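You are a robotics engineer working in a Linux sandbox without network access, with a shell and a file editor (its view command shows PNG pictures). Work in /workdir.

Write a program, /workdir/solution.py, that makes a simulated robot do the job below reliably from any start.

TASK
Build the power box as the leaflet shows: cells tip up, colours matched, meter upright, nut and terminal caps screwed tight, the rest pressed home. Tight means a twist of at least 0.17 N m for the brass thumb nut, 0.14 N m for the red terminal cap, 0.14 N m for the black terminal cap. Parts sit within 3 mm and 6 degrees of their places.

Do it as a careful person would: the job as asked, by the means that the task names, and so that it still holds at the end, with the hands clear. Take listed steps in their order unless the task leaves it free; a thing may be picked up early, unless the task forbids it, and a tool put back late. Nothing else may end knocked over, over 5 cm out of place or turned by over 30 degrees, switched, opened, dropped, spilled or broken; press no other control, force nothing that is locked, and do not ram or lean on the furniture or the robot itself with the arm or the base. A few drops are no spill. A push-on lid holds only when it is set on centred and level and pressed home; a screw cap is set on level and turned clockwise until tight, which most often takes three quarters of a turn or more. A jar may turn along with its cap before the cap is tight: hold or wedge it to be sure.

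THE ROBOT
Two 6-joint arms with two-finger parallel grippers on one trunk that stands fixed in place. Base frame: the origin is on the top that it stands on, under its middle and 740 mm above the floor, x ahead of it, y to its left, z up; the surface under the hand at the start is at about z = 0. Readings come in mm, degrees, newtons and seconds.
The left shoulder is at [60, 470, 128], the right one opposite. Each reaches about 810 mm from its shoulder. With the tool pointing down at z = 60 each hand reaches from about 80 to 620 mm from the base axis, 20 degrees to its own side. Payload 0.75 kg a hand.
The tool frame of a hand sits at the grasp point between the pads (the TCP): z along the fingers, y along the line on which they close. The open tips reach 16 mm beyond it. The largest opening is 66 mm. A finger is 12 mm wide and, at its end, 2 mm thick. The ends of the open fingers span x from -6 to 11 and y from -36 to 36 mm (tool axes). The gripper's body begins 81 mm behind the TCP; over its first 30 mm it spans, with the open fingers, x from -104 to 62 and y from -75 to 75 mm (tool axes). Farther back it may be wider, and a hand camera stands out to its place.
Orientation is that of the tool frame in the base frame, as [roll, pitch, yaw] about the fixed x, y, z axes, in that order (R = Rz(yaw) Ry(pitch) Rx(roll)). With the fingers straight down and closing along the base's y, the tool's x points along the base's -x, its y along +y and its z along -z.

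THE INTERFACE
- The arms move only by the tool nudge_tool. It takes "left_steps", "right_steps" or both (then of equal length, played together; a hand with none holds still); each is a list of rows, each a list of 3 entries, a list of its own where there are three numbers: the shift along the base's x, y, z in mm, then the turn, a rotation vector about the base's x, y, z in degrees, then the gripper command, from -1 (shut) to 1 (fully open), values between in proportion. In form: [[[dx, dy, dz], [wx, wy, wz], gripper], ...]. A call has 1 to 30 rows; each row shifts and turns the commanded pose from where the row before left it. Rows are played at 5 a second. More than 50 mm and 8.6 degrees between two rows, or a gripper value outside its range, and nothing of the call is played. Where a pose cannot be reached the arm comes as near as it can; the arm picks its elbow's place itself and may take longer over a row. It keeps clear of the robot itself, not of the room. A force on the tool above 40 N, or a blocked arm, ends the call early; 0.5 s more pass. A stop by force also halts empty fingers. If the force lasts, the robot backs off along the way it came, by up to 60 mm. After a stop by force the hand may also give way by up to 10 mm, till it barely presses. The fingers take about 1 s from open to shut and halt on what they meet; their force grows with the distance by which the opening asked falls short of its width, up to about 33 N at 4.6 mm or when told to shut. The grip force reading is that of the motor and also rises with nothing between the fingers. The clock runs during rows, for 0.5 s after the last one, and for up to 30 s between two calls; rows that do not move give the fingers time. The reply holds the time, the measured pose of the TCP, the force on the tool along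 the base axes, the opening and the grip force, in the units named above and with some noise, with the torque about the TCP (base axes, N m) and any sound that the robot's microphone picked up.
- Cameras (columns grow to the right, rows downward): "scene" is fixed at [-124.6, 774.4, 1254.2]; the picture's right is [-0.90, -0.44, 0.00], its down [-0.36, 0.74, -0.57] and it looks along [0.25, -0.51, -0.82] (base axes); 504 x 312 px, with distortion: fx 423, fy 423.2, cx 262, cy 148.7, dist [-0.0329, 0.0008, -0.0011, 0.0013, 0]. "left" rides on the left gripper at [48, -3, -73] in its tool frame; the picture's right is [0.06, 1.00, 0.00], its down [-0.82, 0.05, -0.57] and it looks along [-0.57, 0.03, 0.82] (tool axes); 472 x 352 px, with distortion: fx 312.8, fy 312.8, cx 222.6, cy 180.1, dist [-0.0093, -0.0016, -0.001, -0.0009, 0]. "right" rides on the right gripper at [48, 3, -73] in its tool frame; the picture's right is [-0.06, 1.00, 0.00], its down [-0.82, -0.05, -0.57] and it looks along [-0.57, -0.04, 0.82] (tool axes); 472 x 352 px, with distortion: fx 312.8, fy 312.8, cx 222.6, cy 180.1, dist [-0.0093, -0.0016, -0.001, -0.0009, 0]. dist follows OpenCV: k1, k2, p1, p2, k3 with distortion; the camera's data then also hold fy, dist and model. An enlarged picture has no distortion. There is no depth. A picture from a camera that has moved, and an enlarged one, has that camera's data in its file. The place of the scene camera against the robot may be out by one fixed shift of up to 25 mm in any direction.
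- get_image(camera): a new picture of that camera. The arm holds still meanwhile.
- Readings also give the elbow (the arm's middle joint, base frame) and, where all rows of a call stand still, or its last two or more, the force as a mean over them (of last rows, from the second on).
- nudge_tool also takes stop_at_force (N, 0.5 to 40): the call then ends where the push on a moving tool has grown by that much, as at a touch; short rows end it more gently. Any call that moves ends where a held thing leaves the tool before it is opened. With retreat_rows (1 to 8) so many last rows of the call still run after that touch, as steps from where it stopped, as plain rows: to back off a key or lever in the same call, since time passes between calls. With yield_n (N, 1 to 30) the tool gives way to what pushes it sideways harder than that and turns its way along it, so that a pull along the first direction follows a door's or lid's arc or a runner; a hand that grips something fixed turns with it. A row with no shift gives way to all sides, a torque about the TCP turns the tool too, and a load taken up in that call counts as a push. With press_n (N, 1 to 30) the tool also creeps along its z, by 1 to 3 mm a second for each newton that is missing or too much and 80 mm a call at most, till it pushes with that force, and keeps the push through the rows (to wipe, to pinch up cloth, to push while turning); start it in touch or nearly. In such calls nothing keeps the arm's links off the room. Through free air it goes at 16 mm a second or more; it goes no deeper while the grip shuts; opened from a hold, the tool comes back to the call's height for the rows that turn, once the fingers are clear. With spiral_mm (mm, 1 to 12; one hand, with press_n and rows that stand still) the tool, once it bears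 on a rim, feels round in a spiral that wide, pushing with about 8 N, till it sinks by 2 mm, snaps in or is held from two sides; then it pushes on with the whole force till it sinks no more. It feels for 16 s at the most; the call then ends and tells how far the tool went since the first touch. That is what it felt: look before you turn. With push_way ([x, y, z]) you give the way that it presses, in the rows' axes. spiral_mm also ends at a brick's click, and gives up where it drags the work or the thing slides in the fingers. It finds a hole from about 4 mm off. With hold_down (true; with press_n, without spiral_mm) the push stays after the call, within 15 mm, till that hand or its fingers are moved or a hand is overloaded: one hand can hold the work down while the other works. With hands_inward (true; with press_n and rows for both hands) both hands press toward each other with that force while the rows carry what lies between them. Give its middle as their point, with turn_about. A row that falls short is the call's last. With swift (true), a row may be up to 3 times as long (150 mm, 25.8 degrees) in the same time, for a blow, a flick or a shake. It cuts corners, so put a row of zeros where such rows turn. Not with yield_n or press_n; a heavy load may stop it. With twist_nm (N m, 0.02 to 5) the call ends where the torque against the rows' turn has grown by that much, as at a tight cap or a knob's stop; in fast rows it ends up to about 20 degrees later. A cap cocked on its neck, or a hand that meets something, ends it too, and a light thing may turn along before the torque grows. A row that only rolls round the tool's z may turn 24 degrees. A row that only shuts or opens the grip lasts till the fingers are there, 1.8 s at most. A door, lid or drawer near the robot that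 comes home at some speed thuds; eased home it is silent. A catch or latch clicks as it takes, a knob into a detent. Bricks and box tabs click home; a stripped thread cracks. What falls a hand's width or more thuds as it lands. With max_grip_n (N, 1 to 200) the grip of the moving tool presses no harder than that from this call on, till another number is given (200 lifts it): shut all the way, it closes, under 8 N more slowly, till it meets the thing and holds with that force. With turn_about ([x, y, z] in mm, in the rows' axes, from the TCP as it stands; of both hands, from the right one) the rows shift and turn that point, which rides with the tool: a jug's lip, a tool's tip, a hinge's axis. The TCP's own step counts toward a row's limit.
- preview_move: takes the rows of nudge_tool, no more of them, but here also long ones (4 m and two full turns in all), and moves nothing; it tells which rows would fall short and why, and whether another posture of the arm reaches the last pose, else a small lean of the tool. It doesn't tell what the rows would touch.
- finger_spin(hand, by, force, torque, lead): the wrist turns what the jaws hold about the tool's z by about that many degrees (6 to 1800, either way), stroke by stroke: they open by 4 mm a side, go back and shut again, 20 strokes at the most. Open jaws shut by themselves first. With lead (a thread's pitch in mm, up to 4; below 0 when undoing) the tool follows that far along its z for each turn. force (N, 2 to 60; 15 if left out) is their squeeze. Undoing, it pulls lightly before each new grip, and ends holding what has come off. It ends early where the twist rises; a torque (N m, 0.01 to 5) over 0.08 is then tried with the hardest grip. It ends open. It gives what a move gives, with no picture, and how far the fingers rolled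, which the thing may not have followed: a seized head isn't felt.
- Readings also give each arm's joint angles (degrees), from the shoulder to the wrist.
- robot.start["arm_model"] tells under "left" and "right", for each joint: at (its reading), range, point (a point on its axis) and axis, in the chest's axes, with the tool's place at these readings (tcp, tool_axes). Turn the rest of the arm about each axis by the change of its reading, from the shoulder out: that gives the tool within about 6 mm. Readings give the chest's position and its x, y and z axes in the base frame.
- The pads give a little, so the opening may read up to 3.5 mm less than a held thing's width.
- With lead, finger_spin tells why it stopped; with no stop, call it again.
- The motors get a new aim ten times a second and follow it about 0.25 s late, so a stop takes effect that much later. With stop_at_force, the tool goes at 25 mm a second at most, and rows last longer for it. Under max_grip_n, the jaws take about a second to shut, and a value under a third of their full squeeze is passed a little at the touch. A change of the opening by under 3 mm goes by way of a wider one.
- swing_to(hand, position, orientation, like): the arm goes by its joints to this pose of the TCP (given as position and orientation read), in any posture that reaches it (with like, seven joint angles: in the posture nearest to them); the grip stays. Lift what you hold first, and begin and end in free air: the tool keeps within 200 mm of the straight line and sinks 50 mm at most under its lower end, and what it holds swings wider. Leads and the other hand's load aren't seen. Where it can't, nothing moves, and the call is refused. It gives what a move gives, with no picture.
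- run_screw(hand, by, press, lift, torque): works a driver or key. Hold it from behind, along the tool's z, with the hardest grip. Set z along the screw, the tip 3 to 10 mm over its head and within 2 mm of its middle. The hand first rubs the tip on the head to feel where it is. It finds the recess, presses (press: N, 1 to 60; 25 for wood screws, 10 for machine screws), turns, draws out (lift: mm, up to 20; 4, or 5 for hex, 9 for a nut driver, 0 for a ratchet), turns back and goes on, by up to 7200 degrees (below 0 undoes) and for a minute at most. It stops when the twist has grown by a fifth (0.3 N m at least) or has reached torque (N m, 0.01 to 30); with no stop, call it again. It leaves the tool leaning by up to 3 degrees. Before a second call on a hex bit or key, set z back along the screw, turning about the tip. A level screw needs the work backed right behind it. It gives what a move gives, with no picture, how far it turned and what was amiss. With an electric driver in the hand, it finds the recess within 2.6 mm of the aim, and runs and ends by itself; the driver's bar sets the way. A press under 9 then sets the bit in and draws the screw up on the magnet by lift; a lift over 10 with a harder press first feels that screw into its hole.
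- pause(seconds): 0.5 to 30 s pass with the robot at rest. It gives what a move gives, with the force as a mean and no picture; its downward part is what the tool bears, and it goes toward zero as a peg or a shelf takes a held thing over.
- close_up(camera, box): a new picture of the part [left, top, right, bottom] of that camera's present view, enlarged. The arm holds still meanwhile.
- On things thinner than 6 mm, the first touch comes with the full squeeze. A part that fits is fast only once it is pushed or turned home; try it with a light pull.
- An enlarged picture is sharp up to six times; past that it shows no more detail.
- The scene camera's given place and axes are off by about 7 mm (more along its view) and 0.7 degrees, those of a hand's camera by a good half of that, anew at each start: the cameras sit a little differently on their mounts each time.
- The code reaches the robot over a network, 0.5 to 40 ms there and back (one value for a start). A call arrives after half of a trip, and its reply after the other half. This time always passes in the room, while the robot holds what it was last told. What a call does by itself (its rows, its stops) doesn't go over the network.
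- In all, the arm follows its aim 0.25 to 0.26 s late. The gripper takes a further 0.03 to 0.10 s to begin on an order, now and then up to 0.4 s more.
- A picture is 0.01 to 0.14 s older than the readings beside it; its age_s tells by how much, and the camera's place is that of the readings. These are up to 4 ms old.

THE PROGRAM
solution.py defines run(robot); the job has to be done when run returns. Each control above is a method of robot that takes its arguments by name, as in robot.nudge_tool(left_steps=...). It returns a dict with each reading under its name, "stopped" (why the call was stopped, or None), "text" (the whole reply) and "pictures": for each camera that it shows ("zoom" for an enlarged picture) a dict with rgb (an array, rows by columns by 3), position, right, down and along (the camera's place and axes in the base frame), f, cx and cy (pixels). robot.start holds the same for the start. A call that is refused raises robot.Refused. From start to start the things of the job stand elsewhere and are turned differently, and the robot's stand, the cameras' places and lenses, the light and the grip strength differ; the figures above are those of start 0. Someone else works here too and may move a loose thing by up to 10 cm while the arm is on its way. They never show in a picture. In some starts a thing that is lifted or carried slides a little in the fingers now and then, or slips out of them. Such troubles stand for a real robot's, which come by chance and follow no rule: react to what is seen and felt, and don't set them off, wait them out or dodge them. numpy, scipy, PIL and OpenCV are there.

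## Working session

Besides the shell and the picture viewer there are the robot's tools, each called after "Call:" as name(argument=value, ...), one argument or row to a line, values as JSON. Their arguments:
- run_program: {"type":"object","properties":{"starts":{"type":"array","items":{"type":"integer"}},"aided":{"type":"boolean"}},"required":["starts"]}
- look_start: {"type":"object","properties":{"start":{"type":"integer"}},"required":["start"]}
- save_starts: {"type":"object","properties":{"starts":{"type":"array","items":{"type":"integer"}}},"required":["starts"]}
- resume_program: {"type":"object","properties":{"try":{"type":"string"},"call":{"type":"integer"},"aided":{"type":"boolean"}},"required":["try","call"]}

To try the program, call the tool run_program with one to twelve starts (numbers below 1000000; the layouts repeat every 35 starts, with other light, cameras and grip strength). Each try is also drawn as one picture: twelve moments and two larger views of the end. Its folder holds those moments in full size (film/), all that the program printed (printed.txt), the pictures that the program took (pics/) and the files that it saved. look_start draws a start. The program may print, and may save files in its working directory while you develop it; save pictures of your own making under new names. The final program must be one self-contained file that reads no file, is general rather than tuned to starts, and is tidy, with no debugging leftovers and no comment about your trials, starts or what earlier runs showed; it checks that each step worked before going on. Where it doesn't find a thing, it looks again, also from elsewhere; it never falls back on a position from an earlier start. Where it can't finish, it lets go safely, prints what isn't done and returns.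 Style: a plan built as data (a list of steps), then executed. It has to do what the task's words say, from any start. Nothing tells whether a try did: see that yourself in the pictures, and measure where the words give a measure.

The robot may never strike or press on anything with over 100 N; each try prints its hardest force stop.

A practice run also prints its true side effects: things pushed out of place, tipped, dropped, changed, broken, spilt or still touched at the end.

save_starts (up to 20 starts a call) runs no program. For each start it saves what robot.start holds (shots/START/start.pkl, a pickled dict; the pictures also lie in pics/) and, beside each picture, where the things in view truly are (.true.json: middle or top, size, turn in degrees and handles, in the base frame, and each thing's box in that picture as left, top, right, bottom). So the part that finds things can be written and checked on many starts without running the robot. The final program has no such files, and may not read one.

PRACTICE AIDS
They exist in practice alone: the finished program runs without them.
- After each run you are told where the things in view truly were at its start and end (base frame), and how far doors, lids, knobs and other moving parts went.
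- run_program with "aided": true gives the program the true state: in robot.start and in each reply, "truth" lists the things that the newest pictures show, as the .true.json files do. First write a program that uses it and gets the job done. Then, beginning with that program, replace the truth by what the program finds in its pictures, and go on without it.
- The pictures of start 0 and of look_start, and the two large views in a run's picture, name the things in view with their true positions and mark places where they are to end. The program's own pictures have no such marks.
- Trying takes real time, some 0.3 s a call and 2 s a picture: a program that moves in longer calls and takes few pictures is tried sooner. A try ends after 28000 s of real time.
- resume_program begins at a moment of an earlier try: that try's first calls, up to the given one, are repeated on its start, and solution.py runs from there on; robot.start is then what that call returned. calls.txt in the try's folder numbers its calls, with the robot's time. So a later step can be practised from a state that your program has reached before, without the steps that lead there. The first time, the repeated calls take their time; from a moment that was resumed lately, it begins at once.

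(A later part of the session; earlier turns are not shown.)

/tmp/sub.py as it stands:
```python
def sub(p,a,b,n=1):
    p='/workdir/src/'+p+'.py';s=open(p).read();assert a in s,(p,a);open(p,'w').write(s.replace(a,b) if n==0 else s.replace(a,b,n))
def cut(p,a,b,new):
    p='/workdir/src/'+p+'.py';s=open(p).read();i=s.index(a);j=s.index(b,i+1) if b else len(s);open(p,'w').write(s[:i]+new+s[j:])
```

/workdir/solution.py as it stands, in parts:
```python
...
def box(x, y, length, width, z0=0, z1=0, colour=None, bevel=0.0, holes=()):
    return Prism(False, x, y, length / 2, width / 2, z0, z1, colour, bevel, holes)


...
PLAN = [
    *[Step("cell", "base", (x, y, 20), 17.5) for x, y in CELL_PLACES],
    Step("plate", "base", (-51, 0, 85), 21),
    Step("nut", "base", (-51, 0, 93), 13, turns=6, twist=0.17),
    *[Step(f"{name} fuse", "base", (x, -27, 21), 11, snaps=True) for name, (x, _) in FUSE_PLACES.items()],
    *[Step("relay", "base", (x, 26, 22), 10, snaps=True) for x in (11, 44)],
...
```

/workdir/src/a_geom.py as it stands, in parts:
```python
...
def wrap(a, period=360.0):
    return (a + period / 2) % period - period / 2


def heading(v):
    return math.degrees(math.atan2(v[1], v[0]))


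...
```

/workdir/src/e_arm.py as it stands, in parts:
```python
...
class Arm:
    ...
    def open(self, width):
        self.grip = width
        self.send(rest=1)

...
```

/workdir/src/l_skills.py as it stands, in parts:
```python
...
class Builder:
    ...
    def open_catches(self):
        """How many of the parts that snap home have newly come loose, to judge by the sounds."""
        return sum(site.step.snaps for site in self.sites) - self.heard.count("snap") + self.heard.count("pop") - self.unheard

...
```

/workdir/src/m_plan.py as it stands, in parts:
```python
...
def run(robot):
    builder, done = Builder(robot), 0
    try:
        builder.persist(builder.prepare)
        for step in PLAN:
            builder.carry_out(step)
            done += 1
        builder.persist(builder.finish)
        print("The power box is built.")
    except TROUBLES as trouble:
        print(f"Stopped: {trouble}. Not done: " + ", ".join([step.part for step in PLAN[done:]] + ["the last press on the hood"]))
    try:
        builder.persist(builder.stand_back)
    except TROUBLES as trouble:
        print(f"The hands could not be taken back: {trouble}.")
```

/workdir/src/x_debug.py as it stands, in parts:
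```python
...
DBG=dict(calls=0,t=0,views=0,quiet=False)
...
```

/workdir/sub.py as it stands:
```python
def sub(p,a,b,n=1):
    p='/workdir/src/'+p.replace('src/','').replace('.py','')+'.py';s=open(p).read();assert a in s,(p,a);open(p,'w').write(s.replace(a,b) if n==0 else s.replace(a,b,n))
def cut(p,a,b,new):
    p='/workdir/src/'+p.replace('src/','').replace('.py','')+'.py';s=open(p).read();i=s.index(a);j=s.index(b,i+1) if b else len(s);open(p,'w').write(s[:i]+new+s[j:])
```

```bash
cd /workdir && cat src/l_skills.py
```

```text
# ---------------------------------------------------------------- taking, carrying and laying down

class Handler:
    def __init__(self, bench, scout):
        self.bench, self.scout, self.shunned, self.latest, self.portraits = bench, scout, [], None, []

    def locate(self, arm, thing):
        """Checks a loose part from close by; tells whether it lies about as was thought."""
        others, before = self.bench.bodies(thing), thing.T
        self.scout.confirm(thing, [Chart(arm.look(thing.middle, 2 * thing.shape.radius + 40), others)], [], others, 12)
        change = change_between(before, thing.T, thing.shape.middle)
        return norm(change[:3]) < 12 and norm(change[3:]) < 12

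    def pick(self, thing, leg):
        """Grips a part; tells False if it lies otherwise than the leg was planned for."""
        arm, bench = leg.arm, self.bench
        arm.grip = min(leg.width + 12, WIDEST)
        self.shunned.append((arm, thing.T @ leg.pick))
        bench.travel(arm, arm.joints_for(bench.hover(arm, thing.T @ leg.pick, 40)), rest=1)
        if not self.locate(arm, thing):
            self.shunned.pop()
            return False
        goal = thing.T @ leg.pick
        goal = shift(z=max(0.0, -lowest_point(goal))) @ goal
        arm.follow(arm.line(bench.hover(arm, goal, 30)))
        arm.follow(arm.line(goal @ shift(z=-1)), pace=0.3)
        arm.settle(goal, 0.9, 1.5, 1.2, PAD)
        others = bench.bodies(thing)
        chart = Chart(arm.look(thing.middle, 2 * thing.shape.radius + 6), others)
        found = max((examine([chart], thing.kind, shift(*arm.tool[:3, :3] @ SIGHT * farther) @ thing.T, others, 2)
                     for farther in (0, -2, 2)), key=lambda match: match.score)
        LOG("  between view", chart.view.number, found.score, found.share, change_between(thing.T, found.T, thing.shape.middle))  #DBG
        FIT(chart.view, thing.kind, found.T)  #DBG
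        if found.score < 0.25:
            raise Failed(f"the {thing.kind.name} is not between the fingers")
        thing.T = found.T @ leg.pick @ inv(leg.release)
        arm.open(0)
        LOG("  gripped", arm.opening, "of", leg.width)  #DBG
        if not -4.5 < arm.opening - leg.width < 2:
            arm.open(min(leg.width + 12, WIDEST))
            raise Failed(f"the fingers missed the {thing.kind.name}")
        self.shunned.pop()
        slip = change_between(np.eye(4), inv(thing.T @ leg.release) @ arm.tool_at(chart.view.q), PAD)
        arm.held, arm.hold, arm.bite = thing, inv(leg.release @ moved(np.eye(4), PAD, slip * [1, 0, 1, 0, 1, 0])), arm.opening
        self.portraits = [Portrait(chart.view, thing.shape, thing.T, others)]
        return True

    def gauge(self, arm):
        """Measures how the part sits in the fingers, in which it may have slid or swivelled; tells whether that worked."""
        thing, shape, others = arm.held, arm.held.shape, self.bench.bodies()
        view = arm.look(apply(arm.tool @ arm.hold, shape.middle), 2 * shape.radius + 14)
        guess, grip = arm.tool @ arm.hold, arm.tool @ pose(swing(EZ, SIGHT), PAD)
        T, likeness = trace(self.portraits, view, guess, grip, others)
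        LOG("  gauge view", view.number, likeness, change_between(inv(grip) @ guess, inv(grip) @ T, apply(inv(arm.hold), PAD)))  #DBG
        if shape.radius > 45:
            found = fit([view], shape, T, spread(1, 0.7), others, reaches=(10, 6, 3))
            T, likeness = found.T, max(likeness, found.score)
        if thing.kind.dial:
            T = fit([view], shape, dialled(view, thing.kind, T), spread(0.1, (0.1, 0.1, 3), T), others, reaches=(6, 3)).T
        FIT(view, thing.kind, T)  #DBG
        if likeness < 0.24:
            return False
        arm.hold, self.portraits[1:] = inv(arm.tool) @ T, [Portrait(view, shape, T, others)]
        return True

    def withdraw(self, arm, distance):
        """Lifts a hand that has a load, and draws an empty one back."""
        way = EZ if arm.held else -arm.tool[:3, 2]
        stations = arm.line(shift(*(way * distance)) @ arm.tool)
        arm.follow(stations[:1] + [q for q in stations[1:] if arm.leeway(q) > -6], 0.3)

    def put(self, arm, target):
        """Lays the held part down on the table; by feel, if it is not held as the target needs it."""
        thing, bench = arm.held, self.bench
        bench.travel(arm, arm.joints_for(bench.hover(arm, target @ inv(arm.hold), 25)), 1, arm.line(shift(z=25) @ arm.tool))
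        if self.gauge(arm) and norm(gap(arm.tool @ arm.hold, target)[1]) < 15:
            goal = target @ inv(arm.hold)
            arm.follow(arm.line(shift(z=7) @ goal), pace=0.3)
            arm.settle(goal, 5, 2, 0.6, apply(arm.hold, thing.shape.middle), sinking=True)
            arm.sink(arm.tool[2, 3] - goal[2, 3] + 3)
        else:
            thing.plain = False
            while lowest_point(arm.tool) > 6 and arm.sink(6):
                pass
        thing.T = pose(target[:3, :3], [*(arm.tool @ arm.hold)[:2, 3], target[2, 3]])
        LOG("  put", PS(arm.tool @ arm.hold), PS(target))  #DBG
        arm.send([arm.q])
        arm.release(12)
        self.withdraw(arm, 40)

    def lay_aside(self, arm):
        """Lays the held part down where its present hold allows it: flat if that can be done."""
        thing, choices, cloud = arm.held, [], self.bench.cloud()
        spins = [pose(rz(spin)) for spin in range(0, 360, 30 if thing.kind.round else thing.kind.period)]
        for (place, room), yaw in itertools.product(free_places(self.bench, thing), range(0, 360, 30)):
            down = pose(rz(yaw) @ DOWN, [*place, 0])
            targets = [(200, shift(z=-lowest_point(down, arm.load)) @ down @ arm.hold)]
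            targets += [(40 * (R is not UPRIGHT), thing.kind.resting(rz(yaw) @ R, *place) @ spin) for R in thing.kind.stands for spin in spins]
            for toll, target in targets:
                tool = target @ inv(arm.hold)
                q = arm.joints_for(tool)
                if arm.leeway(q) > 5 and lowest_point(tool) > -1 and abs(tool[2, 1]) < 0.3 and tool[2, 2] < -0.4 and trunk_room(tool) > 20:
                    choices.append((toll + angle(tool[:3, 2], -EZ) + 900 / room + np.abs(q - arm.q).max() / 10, target))
        for _, target in sorted(choices, key=lambda choice: choice[0]):
            if self.bench.room(cloud, target @ inv(arm.hold), arm.opening + 12) > 5:
                return self.put(arm, target)
        raise Failed(f"there is no place to lay the {thing.kind.name} down")

    def move(self, thing, places):
        """Sets out to carry a part to the first of some poses that one hold can reach; tells whether there was one."""
        for place in places:
            leg = next_leg(self.bench, thing, place, self.shunned)
            if leg.last:
                if self.pick(thing, leg):
                    self.put(leg.arm, place)
                return True
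        return False

    def make_room(self, thing, goal, cost):
        """Moves a neighbour aside that hinders the taking of a part; tells whether it did."""
        bench = self.bench
        near = {other: other.shape.distance(apply(inv(other.T), [thing.middle]))[0] for other in bench.standing(thing)
                if other.kind.grips and not other.carrier}
        for other in sorted((other for other in near if near[other] < 130), key=near.get)[:3]:
            if next_leg(bench, thing, goal, self.shunned, [other]).cost + 2 * LEG_COST < cost:
                if self.move(other, places_aside(bench, other, thing)):
                    return True
        return False

    def clear_site(self, site):
        """Moves a loose part away that would be hard to take once its carrier is in place; tells whether it did."""
        bench, later, carrier = self.bench, copy.copy(self.bench), Thing(site.kind, site.frame)
        later.things = [thing for thing in bench.things if thing.kind is not site.kind] + [carrier]
        for step in (step for step in PLAN if step.onto == site.step.part):
            for thing in (thing for thing in self.scout.ranked(step.part) if thing.carrier is None):
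                goal = site.frame @ shift(*step.place)
                later.clear_around(thing, 12)
                if next_leg(later, thing, goal, (), [carrier]).cost + LEG_COST < next_leg(later, thing, goal).cost:
                    bench.clear_around(thing, 12)
                    places = sorted(free_places(bench, thing), key=lambda entry: -entry[1])
                    if self.move(thing, [thing.kind.resting(thing.T[:3, :3], *place) for place, _ in places]):
                        return True
        return False

    def fetch(self, site):
        """Gets a part into a hand that can bring it to its place, changing the grip on the table if need be."""
        name = site.step.part
        for _ in range(9):
            if self.clear_site(site):
                continue
            loose = [thing for thing in self.scout.ranked(name) if thing.carrier is None]
            if not loose:
                self.scout.search(name)
                continue
            thing = min(loose, key=lambda thing: (thing is not self.latest, thing.T[2, 2] < 0.9, -self.bench.elbow_room(thing)))
            self.latest = thing
            if not thing.plain and thing.kind in SMALL:
                self.scout.study(thing)
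            self.bench.clear_around(thing, 12)
            leg = next_leg(self.bench, thing, site.frame, self.shunned)
            if leg.cost > 3.5 * LEG_COST and self.make_room(thing, site.frame, leg.cost):
                continue
            if leg.arm is None:
                self.bench.clear_around(thing, 35)
                raise Failed(f"no hand can take the {name} to its place")
            if thing.shape is HOOD and leg.last:
                site.come_over(leg.arm, shift(z=25) @ site.frame @ leg.release)
            if self.pick(thing, leg):
                if leg.last:
                    return leg.arm
                self.put(leg.arm, leg.target)
        raise Failed(f"no good hold of the {name} was got")


# ---------------------------------------------------------------- fitting a part into its place

Tap = namedtuple("Tap", "place height pushed drift")


class Site:
    """The place of one part in the box. Heights count from where the part is home."""

    def __init__(self, handler, step):
        self.handler, self.bench, self.step = handler, handler.bench, step
        self.carrier, self.kind = self.bench.named(step.onto)[0], KINDS[step.part]
        self.thing, self.arm, self.fitter, self.grasp = None, None, None, None
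        self.sounds_before, self.turned, self.sure = 0, 0.0, False

    @property
    def frame(self):
        return self.carrier.T @ shift(*self.step.place)

    def offset(self):
        return inv(self.frame) @ self.arm.tool @ self.arm.hold

    def height(self):
        return self.offset()[2, 3]

    def tool(self, height, aside=(0, 0)):
        return self.frame @ shift(*aside, height) @ inv(self.arm.hold)

    def latched(self):
        return self.step.snaps and "snap" in self.arm.heard[self.sounds_before:]

    def sight(self, strict=False, height=None):
        """Measures where the base or the hood is, as this hand's camera has it. What is already on the hood helps,
        and so does the part itself if its height is given."""
        arm, carrier = self.arm, self.carrier
        view, (shape, floor) = arm.look(), (LID, 12) if carrier.shape is HOOD else (BASE, 0)
        level = rz(heading(carrier.T[:, 0]))
        guess = pose(level, [*(self.frame[:3, 3] - level @ self.step.place)[:2], floor])
        marks = {thing: thing.own[:3, 3] for thing in self.bench.standing(self.thing) if thing.carrier is carrier and shape is LID}
        if height is not None:
            marks[self.thing] = self.step.place + height * EZ
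        if marks:
            shape = Shape(*shape.prisms, *[prism for thing, place in marks.items() for prism in thing.shape.placed(*place)[:2]])
        others = self.bench.bodies(carrier, *marks) + ([(arm.held.shape, arm.tool @ arm.hold)] if arm.held else [])
        found = fit([view], shape, guess, spread((3, 3, 1), (0.3, 0.3, 1.5)), others)
        if found.score < 0.45:
            start = max((slid(view, shape, guess @ pose(rz(turn)), 12, others) for turn in (-4, -2, 0, 2, 4)),
                        key=lambda start: start[1])[0]
            again = fit([view], shape, guess, spread((10, 10, 1), (0.3, 0.3, 4)), others, start=start)
            found = max(found, again, key=lambda found: found.score)
        LOG("  sight view", view.number, found.score, found.count, change_between(carrier.T, found.T, self.step.place), PS(found.T))  #DBG
        FIT(view, carrier.kind, found.T)  #DBG
        if found.count > 40 and found.score > 0.3:
            carrier.T = found.T
        elif found.count > 40 and strict:
            raise Lost(carrier, "has been moved")

    def come_over(self, arm, tool, first=()):
        """Goes to a tool pose over the box, making sure from a safe height that the box is still there."""
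        self.arm, q = arm, arm.joints_for(tool)
        for high in raised(arm, q, apply(self.carrier.T, self.carrier.shape.high)[2] + 12)[-1:]:
            self.bench.travel(arm, high, 1, first)
            before, first = self.carrier.T, ()
            self.sight(strict=True)
            q = arm.joints_for(self.carrier.T @ inv(before) @ tool)
        self.bench.travel(arm, q, 1, first)
        self.sight(strict=True)

    def insert(self, arm):
        """Taps the held part down where its hole most likely is, till it goes in and home or sticks fast."""
        self.arm, step, scale, taps = arm, self.step, max(1.0, self.kind.shape.radius / 55), []
        if norm(self.offset()[:3, 3]) > 6 or not self.aligned(self.offset()):
            self.approach()
        hold = arm.hold
        for _ in range(10):
            self.sounds_before = len(arm.heard)
            self.measure()
            if taps and norm(gap(hold, arm.hold)[1]) > 8:
                raise Failed(f"the {step.part} has turned in the fingers")
            if norm(rotvec(self.offset())) > 9 or norm(self.offset()[:2, 3]) > 12:
                self.approach()
                self.measure()
            point, (aside, rim) = arm.hold[:3, 3], self.next_tap(taps, scale)
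            level = min(self.height(), step.depth)
            arm.settle(self.tool(level, aside), 0.55 * scale, 1, 1.2 / scale, point, sinking=True)
            LOG("  over", PS(self.offset()), aside, rim)  #DBG
            WITNESS(self, arm, "over")  #DBG
            arm.sink(self.height() - level + 5)
            drift = self.offset()[:2, 3] - aside
            if self.height() > level - 3.5:
                arm.push(4, point)
            LOG("  SUNK", step.part, len(taps), step.depth - self.height(), PS(self.offset()), "drift", drift)  #DBG
            taps.append(Tap(self.offset()[:2, 3], self.height(), self.height() < rim, drift))
            if self.height() < rim and self.seat(point, rim):
                break
< truncated lines 269-315 >
...    """Pushes the part on, harder where it halts too early unless an off-centre hold would wedge it.
        Tells whether it got as far as it should."""
        arm, step, force, entry = self.arm, self.step, 4.0, self.offset()[:2, 3]
        firm = step.snaps and norm(apply(inv(arm.hold), PAD)[:2]) < 8
        while force < (16 if firm and self.height() < rim - 3 else 8) and not (self.latched() and self.height() < 4):
            before, aside = self.height(), np.clip(self.offset()[:2, 3], entry - 1, entry + 1)
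            arm.push(force, point, self.tool(max(0, before - 5), aside) if before > 3 and not step.twist else None)
            LOG("  pushed", force, PS(self.offset()), arm.bearing())  #DBG
            if arm.stopped or self.height() < -4:
                break
            if self.height() > before - 1:
                force += 3.5 if step.snaps or (self.height() > 6 and not step.twist) else np.inf
        arm.send([arm.q])
        self.measure()
        LOG("  entered", PS(self.offset()), arm.heard[self.sounds_before:])  #DBG
        WITNESS(self, arm, "in")  #DBG
        if self.latched():
            return self.height() < step.depth - 3
        lean, aside = (4.5, 3) if step.snaps else (15, 8)
        return angle(self.offset()[:3, 2], EZ) < lean and norm(self.offset()[:2, 3]) < aside and self.height() < (rim if step.twist else 5)

    def inspect(self):
        """The pose of the fitted part, counted from home; None if it does not show there."""
        self.sight()
        shape, others = self.kind.shape, self.bench.bodies(self.thing)
        view = self.arm.look(self.thing.middle, 2 * shape.radius + 25)
        found = max((fit([view], shape, self.frame @ shift(z=height), spread((0.2, 0.2, 3), 4), others, reaches=(12, 7, 4), ground=None)
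                     for height in np.arange(0, self.step.depth + 1, 3)), key=lambda found: found.score)
        T = found.T
        if self.kind.dial:
            T = fit([view], shape, dialled(view, self.kind, T), spread(0.3, (0.3, 0.3, 3), T), others, reaches=(6, 3)).T
        LOG("  INSPECT", self.step.part, "view", view.number, found.score, found.count, PS(inv(self.frame) @ T))  #DBG
        FIT(view, self.kind, T)  #DBG
        WITNESS(self, self.arm, "after")  #DBG
        return inv(self.frame) @ T if found.score > (0.27 if shape is CELL else 0.35) else None

    def press(self, offset=pose()):
        """Presses on the part's top with the shut fingers, at its high side if it leans."""
        arm, high = self.arm, self.kind.shape.high
        top = apply(self.frame, [*np.clip(-30 * offset[:2, 2], -0.8, 0.8) * np.maximum(high[:2] - 8, 0), high[2]])
        tip = TIP_CORNERS.mean(0) - 4 * EX * np.clip(5 * arm.tool[2, 0], -1, 1)
        tool = pose(arm.tool[:3, :3], top - arm.tool[:3, :3] @ tip)
        arm.follow(arm.line(shift(z=20) @ tool), pace=0.5)
        arm.open(0)
        arm.follow(arm.line(shift(z=10) @ tool), pace=0.4)
        arm.settle(tool, 1.2, 2, 3, tip, sinking=True)
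        self.sounds_before = len(arm.heard)
        arm.sink(arm.tool[2, 3] - tool[2, 3] + 2)
        for force in (6, 11, 15):
            if not self.latched():
                arm.push(force, tip)
        LOG("  PRESSED", self.step.part, apply(arm.tool, tip) - top, arm.heard[self.sounds_before:])  #DBG
        arm.send([arm.q])
        self.handler.withdraw(arm, 35)

    def upright(self, arm, height, roll):
        """Joint positions with the fingers around the part's rim, as straight down as the arm's reach allows."""
        point = apply(self.frame, self.kind.grips[0].point + EZ * height)
        tools = [pose(rot(arm.outward(point) * lean) @ DOWN, point) @ shift(z=5.5 - TIP) for lean in np.arange(0, 12, 0.25)]
        q = arm.joints_for(np.array(tools))
        return np.append(q[np.argmax(np.minimum(q[:, 2], JOINT_LOW[2])), :5], roll)

    def screw(self):
        """Turns a nut or cap down its thread, stroke by stroke, till it is tight. One that binds early is backed off."""
        arm = max(self.bench.arms, key=lambda arm: 10 * (arm is self.arm) - max(norm(self.frame[:3, 3] - SHOULDER[arm.hand]), 480))
        arm.grip = width = self.kind.grips[0].width + 8
        height = max(0.0, self.step.turns - self.turned) * THREAD_PITCH
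        self.come_over(arm, arm.tool_at(self.upright(arm, height + 25, -160)))
        arm.follow([self.upright(arm, height + 20, -160)])
        arm.follow([self.upright(arm, height + 1, -160)], pace=0.3)
        for stroke in range(16):
            self.sight(height=height)
            arm.settle(arm.tool_at(self.upright(arm, height, arm.q[5])), 0.9, 1.2, 0.9, 10 * EZ, tries=5)
            arm.open(0)
            if abs(arm.opening - width + 9) > 3.5:
                arm.open(width)
                raise Failed(f"the fingers missed the {self.step.part}")
            arm.push(1.5, 10 * EZ, rows=1)
            start, tight = arm.q[5], self.wind()
            if tight and stroke < 6 and self.turned + (arm.q[5] - start) / 360 < self.step.turns - 1.2:
                LOG("  BINDS", self.turned, arm.q[5] - start)  #DBG
                tight = not arm.roll(start - 5 - arm.aim[5])
            self.turned += (arm.q[5] - start) / 360
            height = max(0.0, self.step.turns - self.turned) * THREAD_PITCH
            LOG("  stroke", stroke, arm.q[5] - start, "w", arm.opening, "Mz", arm.torque[2], "turned", self.turned, apply(inv(self.frame), arm.tool[:3, 3]))  #DBG
            if arm.torque[2] > 0.1:
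                arm.send([arm.q])
            arm.open(width)
            WITNESS(self, arm, "stroke")  #DBG
            if tight:
                return self.handler.withdraw(arm, 40)
            arm.roll(-163 - arm.q[5])
        raise Failed(f"the {self.step.part} did not get tight")

    def wind(self):
        """One stroke: fast while the thread runs free, and by small steps once it grips. Tells whether it is tight."""
        arm, twists, need = self.arm, [], self.step.twist
        while arm.aim[5] < 158 and arm.opening > self.kind.grips[0].width - 8:
            if not twists or (len(twists) > 3 and max(twists[-3:]) < 0.1):
                twists = [0.0]
                arm.roll(163 - arm.aim[5], twist_nm=0.06)
                continue
            arm.roll(8)
            twists.append((arm.torque[2] + np.radians(arm.aim[5] - arm.q[5]) * STIFFNESS[5]) / 2)
            LOG("   twist", arm.q[5], arm.torque[2], np.radians(arm.aim[5] - arm.q[5]) * STIFFNESS[5])  #DBG
            if np.mean(twists[-2:]) > 1.6 * need + 0.06 or (len(twists) > 8 and min(twists[-8:]) > need + 0.06):
                return True
        return False

    def drag(self, way):
        """Grips the empty socket at this place and slides the base along by it."""
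        bench, cloud = self.bench, self.bench.cloud()
        grasps = [pose(rz(turn) @ ry(lean) @ DOWN, 7 * EZ) @ shift(*-PAD) for turn in (0, 180) for lean in range(-24, 25, 8)]

        def merit(arm, tool):
            leeway = arm.leeway(arm.joints_for(np.array([shift(z=25), shift(*way)]) @ tool)).min()
            return min(leeway, bench.room(cloud[cloud[:, 2] > 40], tool, 38), 10) - 20 * tool[2, 2]

        arm, grasp = max(itertools.product(bench.arms, grasps), key=lambda choice: merit(choice[0], self.frame @ choice[1]))
        LOG("DRAG", way, arm.hand, PS(self.frame @ grasp), merit(arm, self.frame @ grasp))  #DBG
        arm.grip = 38
        self.come_over(arm, shift(z=25) @ self.frame @ grasp)
        arm.follow(arm.line(shift(z=2) @ self.frame @ grasp), pace=0.3)
        arm.settle(self.frame @ grasp, 1.2, 1.2, 1.5, PAD)
        arm.open(0)
        start, goal = arm.tool, shift(*way) @ arm.tool
        for _ in range(3):
            if norm(gap(arm.tool, goal)[0]) > 5 and arm.opening > 21 and not arm.stopped:
                arm.send(np.linspace(arm.aim, arm.aim + arm.joints_for(goal) - arm.q, 9)[1:])
        arm.send([arm.q])
        self.carrier.T = shift(*gap(start, arm.tool)[0][:2]) @ self.carrier.T
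        LOG("  dragged", arm.opening, gap(start, arm.tool))  #DBG
        arm.open(38)
        self.handler.withdraw(arm, 60)
        self.sight(strict=True)

    def build(self):
        """Fits the part unless it is in already, screws or presses it home as need be, and makes sure that it is."""
        step = self.step
        if self.thing is None:
            self.insert(next((arm for arm in self.bench.arms if arm.held), None) or self.handler.fetch(self))
        else:
            self.sure = False
            self.go_back()
        if self.kind.shape is HOOD:
            return self.press()
        offset = pose() if self.sure else self.check(step.depth)
        if step.twist:
            self.screw()
            if self.turned < step.turns - 1.2:
                self.check(3)
        elif not self.latched() and (step.snaps or offset[2, 3] > 3):
            self.press(offset)
            if step.snaps and not self.latched():
                self.press(self.check(step.depth))
            self.check(step.depth if self.latched() else -np.inf if step.snaps else 3)

    def check(self, most):
        """The pose of the part from home. Where a glance does not show it in its place, at most so high, it is studied.
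        One that is amiss counts as loose again."""
        thing, offset = self.thing, self.inspect()
        if offset is None or offset[2, 3] > most or not self.aligned(offset):
            self.loosen()
            self.handler.scout.study(thing, self.carrier)
            offset = inv(self.frame) @ thing.T
            LOG("  CHECKED", PS(offset))  #DBG
            flush = offset[2, 3] + angle(offset[:3, 2], EZ) / 2 < 1
            if not (flush or offset[2, 3] < most) or norm(offset[:2, 3]) > 3.5 or not self.aligned(offset):
                raise Amiss(f"the {self.step.part} does not sit in its place")
            self.thing, thing.own, thing.carrier = thing, shift(*self.step.place), self.carrier
            self.go_back()
        return offset

    def loosen(self):
        self.thing.own, self.thing.carrier, self.thing.plain = self.thing.T, None, True
        self.handler.latest, self.thing = self.thing, None

    def aligned(self, offset):
        return angle(offset[:3, 2], EZ) < 14 and (self.kind.shape is not METER or abs(heading(offset[:, 0])) < 5)

    def go_back(self):
        self.fitter.grip = 40
        self.come_over(self.fitter, self.bench.hover(self.fitter, self.frame @ self.grasp, 45))


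class Builder:
    def __init__(self, robot):
        self.heard, self.sites, self.unheard = [], [], 0
        self.arms = [Arm(robot, hand, self.heard) for hand in HANDS]
        self.bench = Bench(self.arms)
        self.scout = Scout(self.bench, Counter([step.part for step in PLAN] + ["base", "tray"]))
        self.handler = Handler(self.bench, self.scout)

    def prepare(self):
        for arm in self.arms:
            arm.follow([arm.home])
            arm.parked = True
        self.scout.take_stock()
        try:
            self.draw_near()
        except Failed as trouble:
            LOG("TROUBLE", trouble)  #DBG
            self.recover(trouble)

    def draw_near(self):
        """Slides the empty base a little nearer if one of its screws lies at the very end of the arms' reach."""
        site = Site(self.handler, next(step for step in PLAN if step.part == "relay"))
        base, others = site.carrier.T, self.bench.cloud(site.carrier) * [1, 1, 0]

        def stretch(way):
            screws = apply(shift(*way) @ base, [step.place for step in PLAN if step.twist])
            return np.min([norm((screws - shoulder)[:, :2]) for shoulder in SHOULDER.values()], 0).max()

        def cost(way):
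            room = BASE.distance(apply(inv(shift(*way) @ base), others)).min()
            return max(stretch(way), 535) + norm(way) / 10 - min(room, 40) / 2 - 10 * min(room, 12)

        if stretch((0, 0)) > 555:
            way = min((way for way in square(0, 7, 5).reshape(-1, 2) if norm(way) < 36), key=cost)
            LOG("NEAR", way, stretch((0, 0)), stretch(way), cost(np.zeros(2)), cost(way))  #DBG
            if stretch(way) < stretch((0, 0)) - 8:
                site.drag(way)

    def persist(self, action):
        """Does something, and tries again after putting right what went wrong."""
        trouble = None
        for _ in range(9):
            try:
                if trouble:
                    self.recover(trouble)
                return action()
            except TROUBLES as error:
                trouble = error
                LOG("TROUBLE", error, "" if isinstance(error, Failed) else "CRASH " + __import__("traceback").format_exc())  #DBG
        raise trouble

    def recover(self, trouble):
        for arm in self.arms:
            if not arm.parked and lowest_point(arm.tool, arm.load) < 150:
                if not arm.held and arm.grip < arm.opening - 3:
                    arm.release(8)
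                self.handler.withdraw(arm, 35)
        if self.handler.latest and not isinstance(trouble, Amiss):
            self.handler.latest.plain = False
        if isinstance(trouble, Lost):
            self.scout.recover(trouble.thing)
        else:
            for arm in self.arms:
                if arm.held:
                    self.handler.lay_aside(arm)

    def carry_out(self, step):
        """Builds a part in and fastens what came loose by it. A hood that will not catch again is lifted and set on anew."""
        site = Site(self.handler, step)
        self.handler.shunned.clear()
        self.persist(site.build)
        self.sites.append(site)
        self.persist(self.refasten)
        if self.hood and self.open_catches() > 0:
            LOG("RESEAT")  #DBG
            self.hood.loosen()
            self.persist(self.hood.build)
        self.unheard += self.open_catches()

    @property
    def hood(self):
        return next((site for site in self.sites if site.kind.shape is HOOD), None)

    def open_catches(self):
        """How many of the parts that snap home have newly come loose, to judge by the sounds."""
        return sum(site.step.snaps for site in self.sites) - self.heard.count("snap") + self.heard.count("pop") - self.unheard

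    def refasten(self):
        """Presses fitted parts home again till each catch that let go has been heard to take."""
        sites = [site for site in self.sites[::-1] if site.step.snaps]
        if self.hood:
            sites = [self.hood, *sites[:sites.index(self.hood) + 1]]
        for site in sites:
            if self.open_catches() > 0:
                site.go_back()
                site.press()

    def finish(self):
        """Presses the hood once more, since the work on top of it can loosen it."""
        self.hood.go_back()
        self.hood.press()

    def stand_back(self):
        """Lays down what the hands still hold, and takes them clear of the work."""
        self.recover(None)
        for arm in self.arms:
            if not arm.parked:
                self.bench.travel(arm, arm.home)
```

```bash
cd /workdir && sed -n 262,320p src/l_skills.py
```

```text
            drift = self.offset()[:2, 3] - aside
            if self.height() > level - 3.5:
                arm.push(4, point)
            LOG("  SUNK", step.part, len(taps), step.depth - self.height(), PS(self.offset()), "drift", drift)  #DBG
            taps.append(Tap(self.offset()[:2, 3], self.height(), self.height() < rim, drift))
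            if self.height() < rim and self.seat(point, rim):
                break
            arm.sink(min(self.height() - step.depth - 5, -5))
            if self.height() < min(rim, 6):
                LOG("  STUCK")  #DBG
                arm.send([arm.q])
                break
        else:
            raise Failed(f"the {step.part} did not go in")
        self.turned, self.sure = 0.0, (self.latched() or step.twist > 0) and self.aligned(self.offset())
        self.thing, self.fitter, self.grasp = arm.held, arm, inv(arm.hold)
        self.thing.own, self.thing.carrier, self.thing.score = shift(*step.place), self.carrier, 1.0
        arm.release(4)
        self.handler.withdraw(arm, 45)

    def approach(self):
        arm, depth = self.arm, self.step.depth
        self.check_hold()
        self.come_over(arm, self.bench.hover(arm, self.tool(depth), 25), arm.line(shift(z=25) @ arm.tool))
        self.handler.gauge(arm)
        self.check_hold()
        arm.follow(arm.line(self.tool(max(self.height() - 4, depth + 15))))
        arm.follow(arm.line(self.tool(depth + 7)), pace=0.3)

    def measure(self):
        if not (self.handler.gauge(self.arm) or self.latched()):
            raise Failed(f"the {self.step.part} has turned in the fingers")
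        self.sight()

    def check_hold(self):
        room = self.bench.room(self.bench.cloud(), self.tool(max(0, self.step.depth - 6)), self.arm.opening)
        if room < -4 or self.arm.leeway(self.arm.joints_for(self.tool(0))) < -6 or self.tool(0)[2, 2] > -0.3:
            raise Failed(f"the {self.step.part} cannot be brought to its place as it is held")

    def next_tap(self, taps, scale):
        """From the taps so far: where to aim so as to end at the likeliest place of the hole, and the height under which
        the part is in it. Its distance from the camera is known least well: one that lands too high is farther off."""
        ray = (inv(self.frame) @ self.arm.tool)[:3, :3] @ SIGHT
        excess = np.clip(max([tap.height for tap in taps], default=0) - self.step.depth - 0.5, 0, 3.5)
        rim = self.step.depth + 0.7 * excess - (1.2 if self.step.snaps else 3)
        places = square(0, 18, 0.25).reshape(-1, 2)
        odds = (1 + (norm(places) ** 2 - (0.75 if self.kind.round else 0.4) * (places @ unit(ray[:2])) ** 2) / 2.5) ** -2.5
        places = places * scale - 0.7 * excess * ray[:2]
        for tap in taps:
            odds *= 1 - (0.5 if tap.pushed else 0.88 * (tap.height > rim)) * np.exp(-(norm(places - tap.place) / (1.05 * scale)) ** 4)
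        return places[odds.argmax()] - sum(np.clip(tap.drift, -2, 2) for tap in taps) / (len(taps) + 2), rim

    def seat(self, point, rim):
        """Pushes the part on, harder where it halts too early unless an off-centre hold would wedge it.
        Tells whether it got as far as it should."""
        arm, step, force, entry = self.arm, self.step, 4.0, self.offset()[:2, 3]
        firm = step.snaps and norm(apply(inv(arm.hold), PAD)[:2]) < 8
        while force < (16 if firm and self.height() < rim - 3 else 8) and not (self.latched() and self.height() < 4):
            before, aside = self.height(), np.clip(self.offset()[:2, 3], entry - 1, entry + 1)
```

```bash
cd /workdir && cat src/head.py src/a_geom.py src/x_debug.py; cat ends; cat st; cat names.py
```

```text
import copy
import functools
import itertools
import math
import re
from collections import Counter, namedtuple

import cv2
import numpy as np
from scipy import ndimage
from scipy.optimize import least_squares
from scipy.spatial import cKDTree
from scipy.spatial.transform import Rotation

# ---------------------------------------------------------------- geometry (mm, degrees)

EX, EY, EZ = np.eye(3)


def rx(a):
    c, s = math.cos(math.radians(a)), math.sin(math.radians(a))
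    return np.array([[1, 0, 0], [0, c, -s], [0, s, c]])


def ry(a):
    c, s = math.cos(math.radians(a)), math.sin(math.radians(a))
    return np.array([[c, 0, s], [0, 1, 0], [-s, 0, c]])


def rz(a):
    c, s = math.cos(math.radians(a)), math.sin(math.radians(a))
    return np.array([[c, -s, 0], [s, c, 0], [0, 0, 1]])


def rot(vector):
    return cv2.Rodrigues(np.radians(np.asarray(vector, float)))[0]


def rotvec(R):
    return Rotation.from_matrix(R[:3, :3]).as_rotvec(degrees=True)


def pose(R=None, p=(0, 0, 0)):
    T = np.eye(4)
    if R is not None:
        T[:3, :3] = R
    T[:3, 3] = p
    return T


def nudge(change):
    """The pose given by a shift and a rotation vector."""
    return pose(rot(change[3:]), change[:3])


def shift(x=0.0, y=0.0, z=0.0):
    return pose(p=(x, y, z))


def inv(T):
    return pose(T[:3, :3].T, -T[:3, :3].T @ T[:3, 3])


def apply(T, points):
    return np.asarray(points, float) @ T[:3, :3].T + T[:3, 3]


def norm(v):
    return np.sqrt(np.sum(np.square(v), axis=-1))


def unit(v):
    v = np.asarray(v, float)
    return v / (norm(v)[..., None] + 1e-12)


def wrap(a, period=360.0):
    return (a + period / 2) % period - period / 2


def heading(v):
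    return math.degrees(math.atan2(v[1], v[0]))


def angle(a, b):
    return math.degrees(math.acos(np.clip(unit(a) @ unit(b), -1, 1)))


def swing(a, b):
    """The smallest rotation that takes direction a to direction b."""
    return rot(unit(np.cross(a, b)) * angle(a, b))


def about(R, point):
    """The motion that turns everything by R about a point."""
    return pose(R, point - R @ point)


def blend(A, B, t):
    return pose(rot(t * rotvec(B[:3, :3] @ A[:3, :3].T)) @ A[:3, :3], (1 - t) * A[:3, 3] + t * B[:3, 3])


def gap(A, B):
    """Shift and turn that lead from pose A to pose B."""
    return B[:3, 3] - A[:3, 3], rotvec(B[:3, :3] @ A[:3, :3].T)


# ---------------------------------------------------------------- arm kinematics

HANDS = ("left", "right")
SENSE = {"left": np.array([-1, 1, 1, -1, 1, -1]), "right": np.ones(6)}
SHOULDER = {"left": np.array([60.0, 470.0, 127.8]), "right": np.array([60.0, -470.0, 127.8])}
UPPER_ARM, ELBOW_BEND, FOREARM, HAND_LENGTH = 305.7, 11.27, 300.0, 199.4
JOINT_LOW = np.array([-135, -45, 32, -150, 14, -168.0])
JOINT_HIGH = np.array([135, 64, 166, 150, 121, 168.0])
DOWN = ry(180)
HAND_BALLS = np.array([(0, 32, -12, 16), (0, -32, -12, 16), (0, 24, -69, 42), (0, -24, -69, 42), (-102, 0, -138, 27),
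                       (0, 0, -180, 61)])
TRUNK_POSTS = np.array([(65, 470, 32, 118), (65, -470, 32, 118), (-24, 0, 83, 59), (-54, 0, 600, 21)])


def links(hand, q):
    """Elbow, wrist and tool pose at the given joint angles."""
    R = rz(q[0])
    elbow = SHOULDER[hand] + R @ ry(q[1] + ELBOW_BEND)[:, 2] * UPPER_ARM
    R = R @ ry(q[1] + q[2])
    wrist = elbow + R[:, 2] * FOREARM
    R = R @ rz(q[3]) @ ry(q[4]) @ rz(q[5])
    return elbow, wrist, pose(R, wrist + R[:, 2] * HAND_LENGTH)


def fk(hand, q):
    return links(hand, q)[2]


def ik(hand, T):
    """Joint angles for one tool pose or an array of them; out of reach, the elbow comes out straight."""
    w = T[..., :3, 3] - HAND_LENGTH * T[..., :3, 2] - SHOULDER[hand]
    reach = norm(w)
    inner = np.arccos(np.clip((UPPER_ARM ** 2 + reach ** 2 - FOREARM ** 2) / (2 * UPPER_ARM * reach), -1, 1))
    bend = np.arccos(np.clip((reach ** 2 - UPPER_ARM ** 2 - FOREARM ** 2) / (2 * UPPER_ARM * FOREARM), -1, 1))
    waist, upper = np.arctan2(w[..., 1], w[..., 0]), np.arccos(w[..., 2] / reach) - inner
    c, s, cf, sf = (f(a)[..., None] for a in (waist, upper + bend) for f in (np.cos, np.sin))
    out, y = c * T[..., 0, :3] + s * T[..., 1, :3], c * T[..., 1, :3] - s * T[..., 0, :3]
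    x, z = cf * out - sf * T[..., 2, :3], sf * out + cf * T[..., 2, :3]
    wrist = np.arctan2(y[..., 2], x[..., 2]), np.arccos(np.clip(z[..., 2], -1, 1)), np.arctan2(z[..., 1], -z[..., 0])
    return np.degrees(np.stack([waist, upper, bend, *wrist], -1)) + [0, -ELBOW_BEND, ELBOW_BEND, 0, 0, 0]


def trunk_room(tools):
    """How far tool poses keep from what the robot guards as its own body."""
    balls = HAND_BALLS[:, :3] @ tools[..., :3, :3].swapaxes(-1, -2) + tools[..., None, :3, 3]
    ways = np.maximum(balls[..., None, :] - TRUNK_POSTS[:, :3], [-np.inf, -np.inf, 0])
    return (norm(ways) - HAND_BALLS[:, 3:] - TRUNK_POSTS[:, 3]).min((-1, -2))


import time,pickle,re
np.set_printoptions(suppress=True,precision=2,linewidth=200)
DBG=dict(calls=0,t=0,views=0,quiet=False)
class Capped(BaseException): pass
def LOG(*a):
    if DBG['quiet']: return
    with open('log.txt','a') as f: print('%4d %6.1f'%(DBG['calls'],DBG['t']),*[round(float(x),2) if isinstance(x,float) else x for x in a],file=f)
def TRACE(arm,control,arguments):
    DBG['calls']+=1;DBG['t']=arm.reply['t']
    if DBG['calls']>DBG.get('cap',1e9): LOG('CAPPED');raise Capped
    extra=[l for l in arm.reply['text'].split('\n') if l.strip() and 'joints allow' not in l and not re.match(r'(t|left_[a-z_ ]+|right_[a-z_ ]+|chest \w+):',l)]
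    with open('trace.pkl','ab') as f: pickle.dump(dict(call=DBG['calls'],hand=arm.hand,control=control,args=arguments,aim=arm.aim.copy(),q=arm.q.copy(),held=arm.held and arm.held.kind.name,tag=DBG.get('tag'),reply={k:v for k,v in arm.reply.items() if k not in('pictures','truth')}),f)
    a={k:(len(v) if k.endswith('steps') else v) for k,v in arguments.items()}
    LOG('      >',control[:6],a,arm.tool[:3,3],'F',arm.force,'M',arm.reply[arm.hand+'_torque'],'w',arm.opening,arm.reply[arm.hand+'_grasp_force'],'STOP '+arm.reply['stopped'] if arm.reply['stopped'] else '',' / '.join(extra)[:400])
def KEEP(arm,view):
    DBG['calls']+=1;view.number=DBG['views'];DBG['views']+=1
    with open('views.pkl','ab') as f:
        pickle.dump(dict(png=cv2.imencode('.png',view.rgb)[1],f=view.f,cx=view.centre[0]+PIXEL_ORIGIN,cy=view.centre[1]+PIXEL_ORIGIN,right=view.read[:3,0],down=view.read[:3,1],along=view.read[:3,2],position=view.read[:3,3],q=view.q,opening=view.opening,hand=arm.hand,errors=arm.errors.copy(),given=arm.given_mount,bias=arm.bias,reading=view.reading,call=DBG['calls'],tag=DBG.get('tag')),f)
def PS(T):
    return '[%.1f %.1f %.1f | %.1f %.1f %.1f]'%(*T[:3,3],*Rotation.from_matrix(T[:3,:3]).as_euler('xyz',degrees=True))
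import warnings;warnings.filterwarnings('ignore','Gimbal')
def FIT(view,kind,T):
    if DBG['quiet']: return
    with open('fits.pkl','ab') as f: pickle.dump((view.number,kind.name,T),f)
#!/bin/bash
for d in runs/$1*; do echo -n "${d#*start}:"; grep -h ' END ' $d/log.txt | ./py -c "
import sys
l=sys.stdin.read()
print(l.count('snap')-l.count('pop'),end=' ')"; done; echo
#!/bin/bash
# st RUNPREFIX : one line a step: taps, troubles
for d in runs/$1*; do echo -n "${d#runs/}: "; awk '/=====/{printf "| %s%s@%s ",substr($5,1,3),substr($6,1,1),$1} /SUNK/{printf "t"} /spiralled/{printf "S"} / put /{printf "P"} /PRESSED/{printf "p"} / stroke [0-9]+ /{printf "w"} / survey /{printf "?"} /heard: pop/{printf "(pop)"} /heard: thud/{printf "(thud)"} /crack/{printf "(CRACK)"} /passed its limit/&&!/TROUBLE|GAVE/{printf "(F)"} /TROUBLE/{s=$0;sub(/.*TROUBLE (the )?/,"",s);printf "[%s:%s]",$1,substr(s,1,ENVIRON["W"]?ENVIRON["W"]:26)} /GAVE UP/{printf "GAVEUP"} /CAPPED/{printf "CAPPED"} /CRASH/{printf "CRASH"} /RESEAT/{printf "RESEAT"} /BINDS/{printf "BINDS"} /CHECKED/{printf "C"} END{print " end@"$1}' $d/log.txt; done
import sys,dis,builtins,types,importlib.util,re
src=open(sys.argv[1] if len(sys.argv)>1 else 'solution.py').read();g={'__name__':'x'};code=compile(src,'s','exec');exec(code,g)
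used=set()
def walk(c):
    for i in dis.get_instructions(c):
        if i.opname in('LOAD_GLOBAL','LOAD_NAME'):
            used.add(i.argval)
            if i.opname=='LOAD_GLOBAL' and i.argval not in g and not hasattr(builtins,i.argval): print('undefined',i.argval,c.co_name)
    for k in c.co_consts:
        if isinstance(k,types.CodeType): walk(k)
walk(code)
print('unused',[k for k in g if k not in used and not k.startswith('__')])
print('unused methods',[m for m in set(re.findall(r'    def (\w+)',src)) if len(re.findall(r'\b'+m+r'\b',src))<2])
```

```bash
cd /workdir && cat > /tmp/e.py <<'EOF'
exec(open('/workdir/sub.py').read())
cut('src/a_geom.py','def wrap(','def heading(','')
sub('src/m_plan.py',']\n\n\n\ndef run',']\n\n\ndef run')
sub('src/m_plan.py','''        print("The power box is built.")
''','''        unheard = builder.unheard + builder.open_catches()
        print("The power box is built" + (f", but {unheard} of its catches were not heard to take." if unheard > 0 else "."))
''')
EOF
cat sub.py; cat src/x_truth.py
```

```text
def sub(p,a,b,n=1):
    p='/workdir/src/'+p.replace('src/','').replace('.py','')+'.py';s=open(p).read();assert a in s,(p,a);open(p,'w').write(s.replace(a,b) if n==0 else s.replace(a,b,n))
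def cut(p,a,b,new):
    p='/workdir/src/'+p.replace('src/','').replace('.py','')+'.py';s=open(p).read();i=s.index(a);j=s.index(b,i+1) if b else len(s);open(p,'w').write(s[:i]+new+s[j:])
NAMES={'power box base':'base','power box hood':'hood','battery cell':'cell','contact plate':'plate','brass thumb nut':'nut','finned charger':'charger','switch knob':'knob','charging outlet':'outlet','volt meter':'meter','red terminal cap':'red cap','black terminal cap':'black cap'}
def thing_from_truth(t):
    k=KINDS.get(NAMES.get(t['name'],t['name']))
    if k is None: return None
    R=rz(t['yaw'])@ry(t['tilt']);return Thing(k,pose(R,np.array(t['centre'])-R@k.shape.middle-[0,0,.5*(k.shape.high[2]%2>.5)]))
def dev_leaflet():
    return np.array([(495+z*.4,y,z) for y in range(-230,260,14) for z in range(0,260,14)],float)
class Spy:
    """keeps the newest truth"""
    def __init__(s,robot): s.robot=robot;s.start=robot.start;s.Refused=robot.Refused;DBG['truth']=robot.start.get('truth',[]);DBG['all']={}
    def __getattr__(s,n):
        def f(**k):
            r=getattr(s.robot,n)(**k)
            if r.get('truth'):
                DBG['truth']=r['truth']
                for t in r['truth']: DBG['all'][t['name'],tuple(t['centre'])]=t
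            return r
        return f
def TRUTH(arm,thing,carrier,place):
    arm and arm.look();T=[(thing_from_truth(t),t) for t in DBG['truth']]
    c=[x for x in T if x[0] and x[0].kind is carrier.kind];m=[x for x in T if x[0] and x[0].kind is thing.kind]
    if c and m:
        d=[(apply(inv(c[0][0].T),x[0].middle)-place-thing.shape.middle,x[1]) for x in m];d=min(d,key=lambda x:norm(x[0]))
        LOG('  TRUTH',thing.kind.name,d[0],'yaw',d[1]['yaw'],'tilt',d[1]['tilt'],d[1]['foot_top_z'],'carrier',c[0][1]['centre'],c[0][1]['yaw'])
def WITNESS(site,arm,tag):
    o=[a for a in site.bench.arms if a is not arm][0];thing=arm.held or site.thing
    if DBG.get('witness'):
        DBG['tag']='w'+tag;v=o.look(apply(site.frame,thing.shape.middle*.5),280 if thing.shape is HOOD else 170);DBG['tag']=None
        FIT(v,site.carrier.kind,site.carrier.T);FIT(v,thing.kind,arm.tool@arm.hold if arm.held else thing.T);LOG('  witness',tag,v.number)
    TRUTH(None,thing,site.carrier,site.step.place)
def dev_run(robot,run=None,call=None,upto=99,skip=0,hook=None,spare=550):
    import resource
    try: return dev_run2(robot,run,call,upto,skip,hook,spare)
    except Capped: print('capped')
    finally: LOG('USAGE',resource.getrusage(0).ru_maxrss//1000,'MB',time.process_time())
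def dev_run2(robot,run,call,upto,skip,hook,spare):
    if run: B,first=dev_resume(robot,run,call)
    else: B=Builder(Spy(robot));B.prepare();first=skip
    c0=DBG['calls'];DBG['cap']=c0+spare
    if hook: hook(B)
    for i,step in list(enumerate(PLAN))[first:upto]:
        CHECKPOINT(B,i);LOG('=====',i,step.part);DBG['cap']=min(DBG['calls']+450,c0+spare+60*(i-first+1))
        try: B.carry_out(step)
        except Failed as e:
            LOG('GAVE UP',e);print('gave up',step.part,e);return B
        except Exception:
            import traceback;LOG('CRASH',traceback.format_exc());print('crash',step.part,traceback.format_exc()[-300:])
            try: B.recover(None)
            except Exception: return B
            if step.part in('hood','plate'): return B
    CHECKPOINT(B,99);DBG['cap']+=100
    if upto>20: B.persist(B.finish)
    B.persist(B.stand_back);LOG('END',B.heard,B.unheard)
    return B
def CHECKPOINT(B,i):
    T=B.bench.things;ix=lambda t:None if t is None else T.index(t);arrays=lambda o:{k:v for k,v in vars(o).items() if isinstance(v,np.ndarray)}
    d=dict(step=i,calls=DBG['calls'],things=[{**{k:v for k,v in vars(t).items() if k not in('shape',)},'kind':t.kind.name,'carrier':ix(t.carrier)} for t in T],
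        arms=[{**{k:v for k,v in vars(a).items() if k not in('robot','lens','reply','heard')},'held':ix(a.held)} for a in B.arms],bench=arrays(B.bench),scout=arrays(B.scout),heard=list(B.heard),unheard=B.unheard,
        sites=[(PLAN.index(s.step),ix(s.thing),B.arms.index(s.fitter),s.grasp) for s in B.sites])
    with open('states.pkl','ab') as f: pickle.dump(d,f)
def each(path):
    try:
        f=open(path,'rb')
        while True: yield pickle.load(f)
    except (EOFError,FileNotFoundError): return
def dev_resume(robot,run,call):
    robot=Spy(robot);st=dict(robot.start)
    if 'left_position' not in st: st=robot.pause(seconds=.5);DBG['calls']+=1
    st['pictures']={h:robot.get_image(camera=h)['pictures'][h] for h in HANDS};robot.start=st;DBG['calls']+=2+call
    B=Builder(robot)
    d=[d for d in each(f'/workdir/runs/{run}/states.pkl') if d['calls']<=call][-1]
    T=B.bench.things=[Thing(KINDS[t['kind']],t['own']) for t in d['things']];get=lambda i:None if i is None else T[i]
    for t,s in zip(T,d['things']): vars(t).update(s,kind=t.kind,carrier=get(s['carrier']))
    for a,s in zip(B.arms,d['arms']): vars(a).update(s,held=get(s['held']));a.note(st)
    vars(B.bench).update(d['bench']);vars(B.scout).update(d['scout'])
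    B.heard[:]=d['heard'];B.unheard=d['unheard']
    for i,t,a,g in d['sites']:
        s=Site(B.handler,PLAN[i]);s.thing,s.arm,s.fitter,s.grasp=T[t],B.arms[a],B.arms[a],g;B.sites.append(s)
    return B,d['step']
def TELL(arm,*names):
    arm.look();LOG('  TELL',[(t['name'][-6:],t['centre'],t['yaw'],t['tilt'],t['foot_top_z']) for t in DBG['truth'] if any(n in t['name'] for n in names)])
```

```bash
cd /workdir && ./py /tmp/e.py && grep -n "wrap(" src/[a-m]_*.py; cat >> src/x_debug.py <<'EOF'
def wrap(a, period=360.0): return (a + period / 2) % period - period / 2
EOF
cat > src/doc.py <<'EOF'
"""Builds the power box.

The parts are found by fitting models of their shapes to the pictures. PLAN, at the end of this file, lists the steps.
For each one the part is taken (by way of the table if it needs another grip), measured in the fingers, felt into its
place, and pressed or screwed home. Pictures, the twist and the sounds of the catches tell whether that worked.
"""
EOF
cat > final.sh <<'EOF'
#!/bin/bash
cd /workdir; cat src/doc.py src/head.py src/[a-m]_*.py | grep -v '#DBG' > solution.py; python3 -m py_compile solution.py && ./py names.py; wc solution.py
EOF
chmod +x final.sh; ./final.sh; grep -n "LOG\|DBG\|FIT(\|WITNESS\|TRACE\|KEEP\|open(\|print(" solution.py | grep -v "arm.open\|self.open\|def open"; awk 'length>140' solution.py | wc -l; awk '{print length}' solution.py | sort -n | tail -3
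```

```text
unused ['run']
unused methods []
  2530  16994 136426 solution.py
1570:def fine_print(rgb):
1580:    marks = fine_print(kind.dial.colours[kind.dial.cast(1e4 * EZ, face - 1e4 * EZ)[1].reshape(FACE.shape[:2])])
1589:    seen = fine_print(sample(view.smooth, pixels.reshape(FACE.shape))) * view.shows(pixels).reshape(*FACE.shape[:2], 1)
2524:        print("The power box is built" + (f", but {unheard} of its catches were not heard to take." if unheard > 0 else "."))
2526:        print(f"Stopped: {trouble}. Not done: " + ", ".join([step.part for step in PLAN[done:]] + ["the last press on the hood"]))
2530:        print(f"The hands could not be taken back: {trouble}.")
2
140
143
154
```

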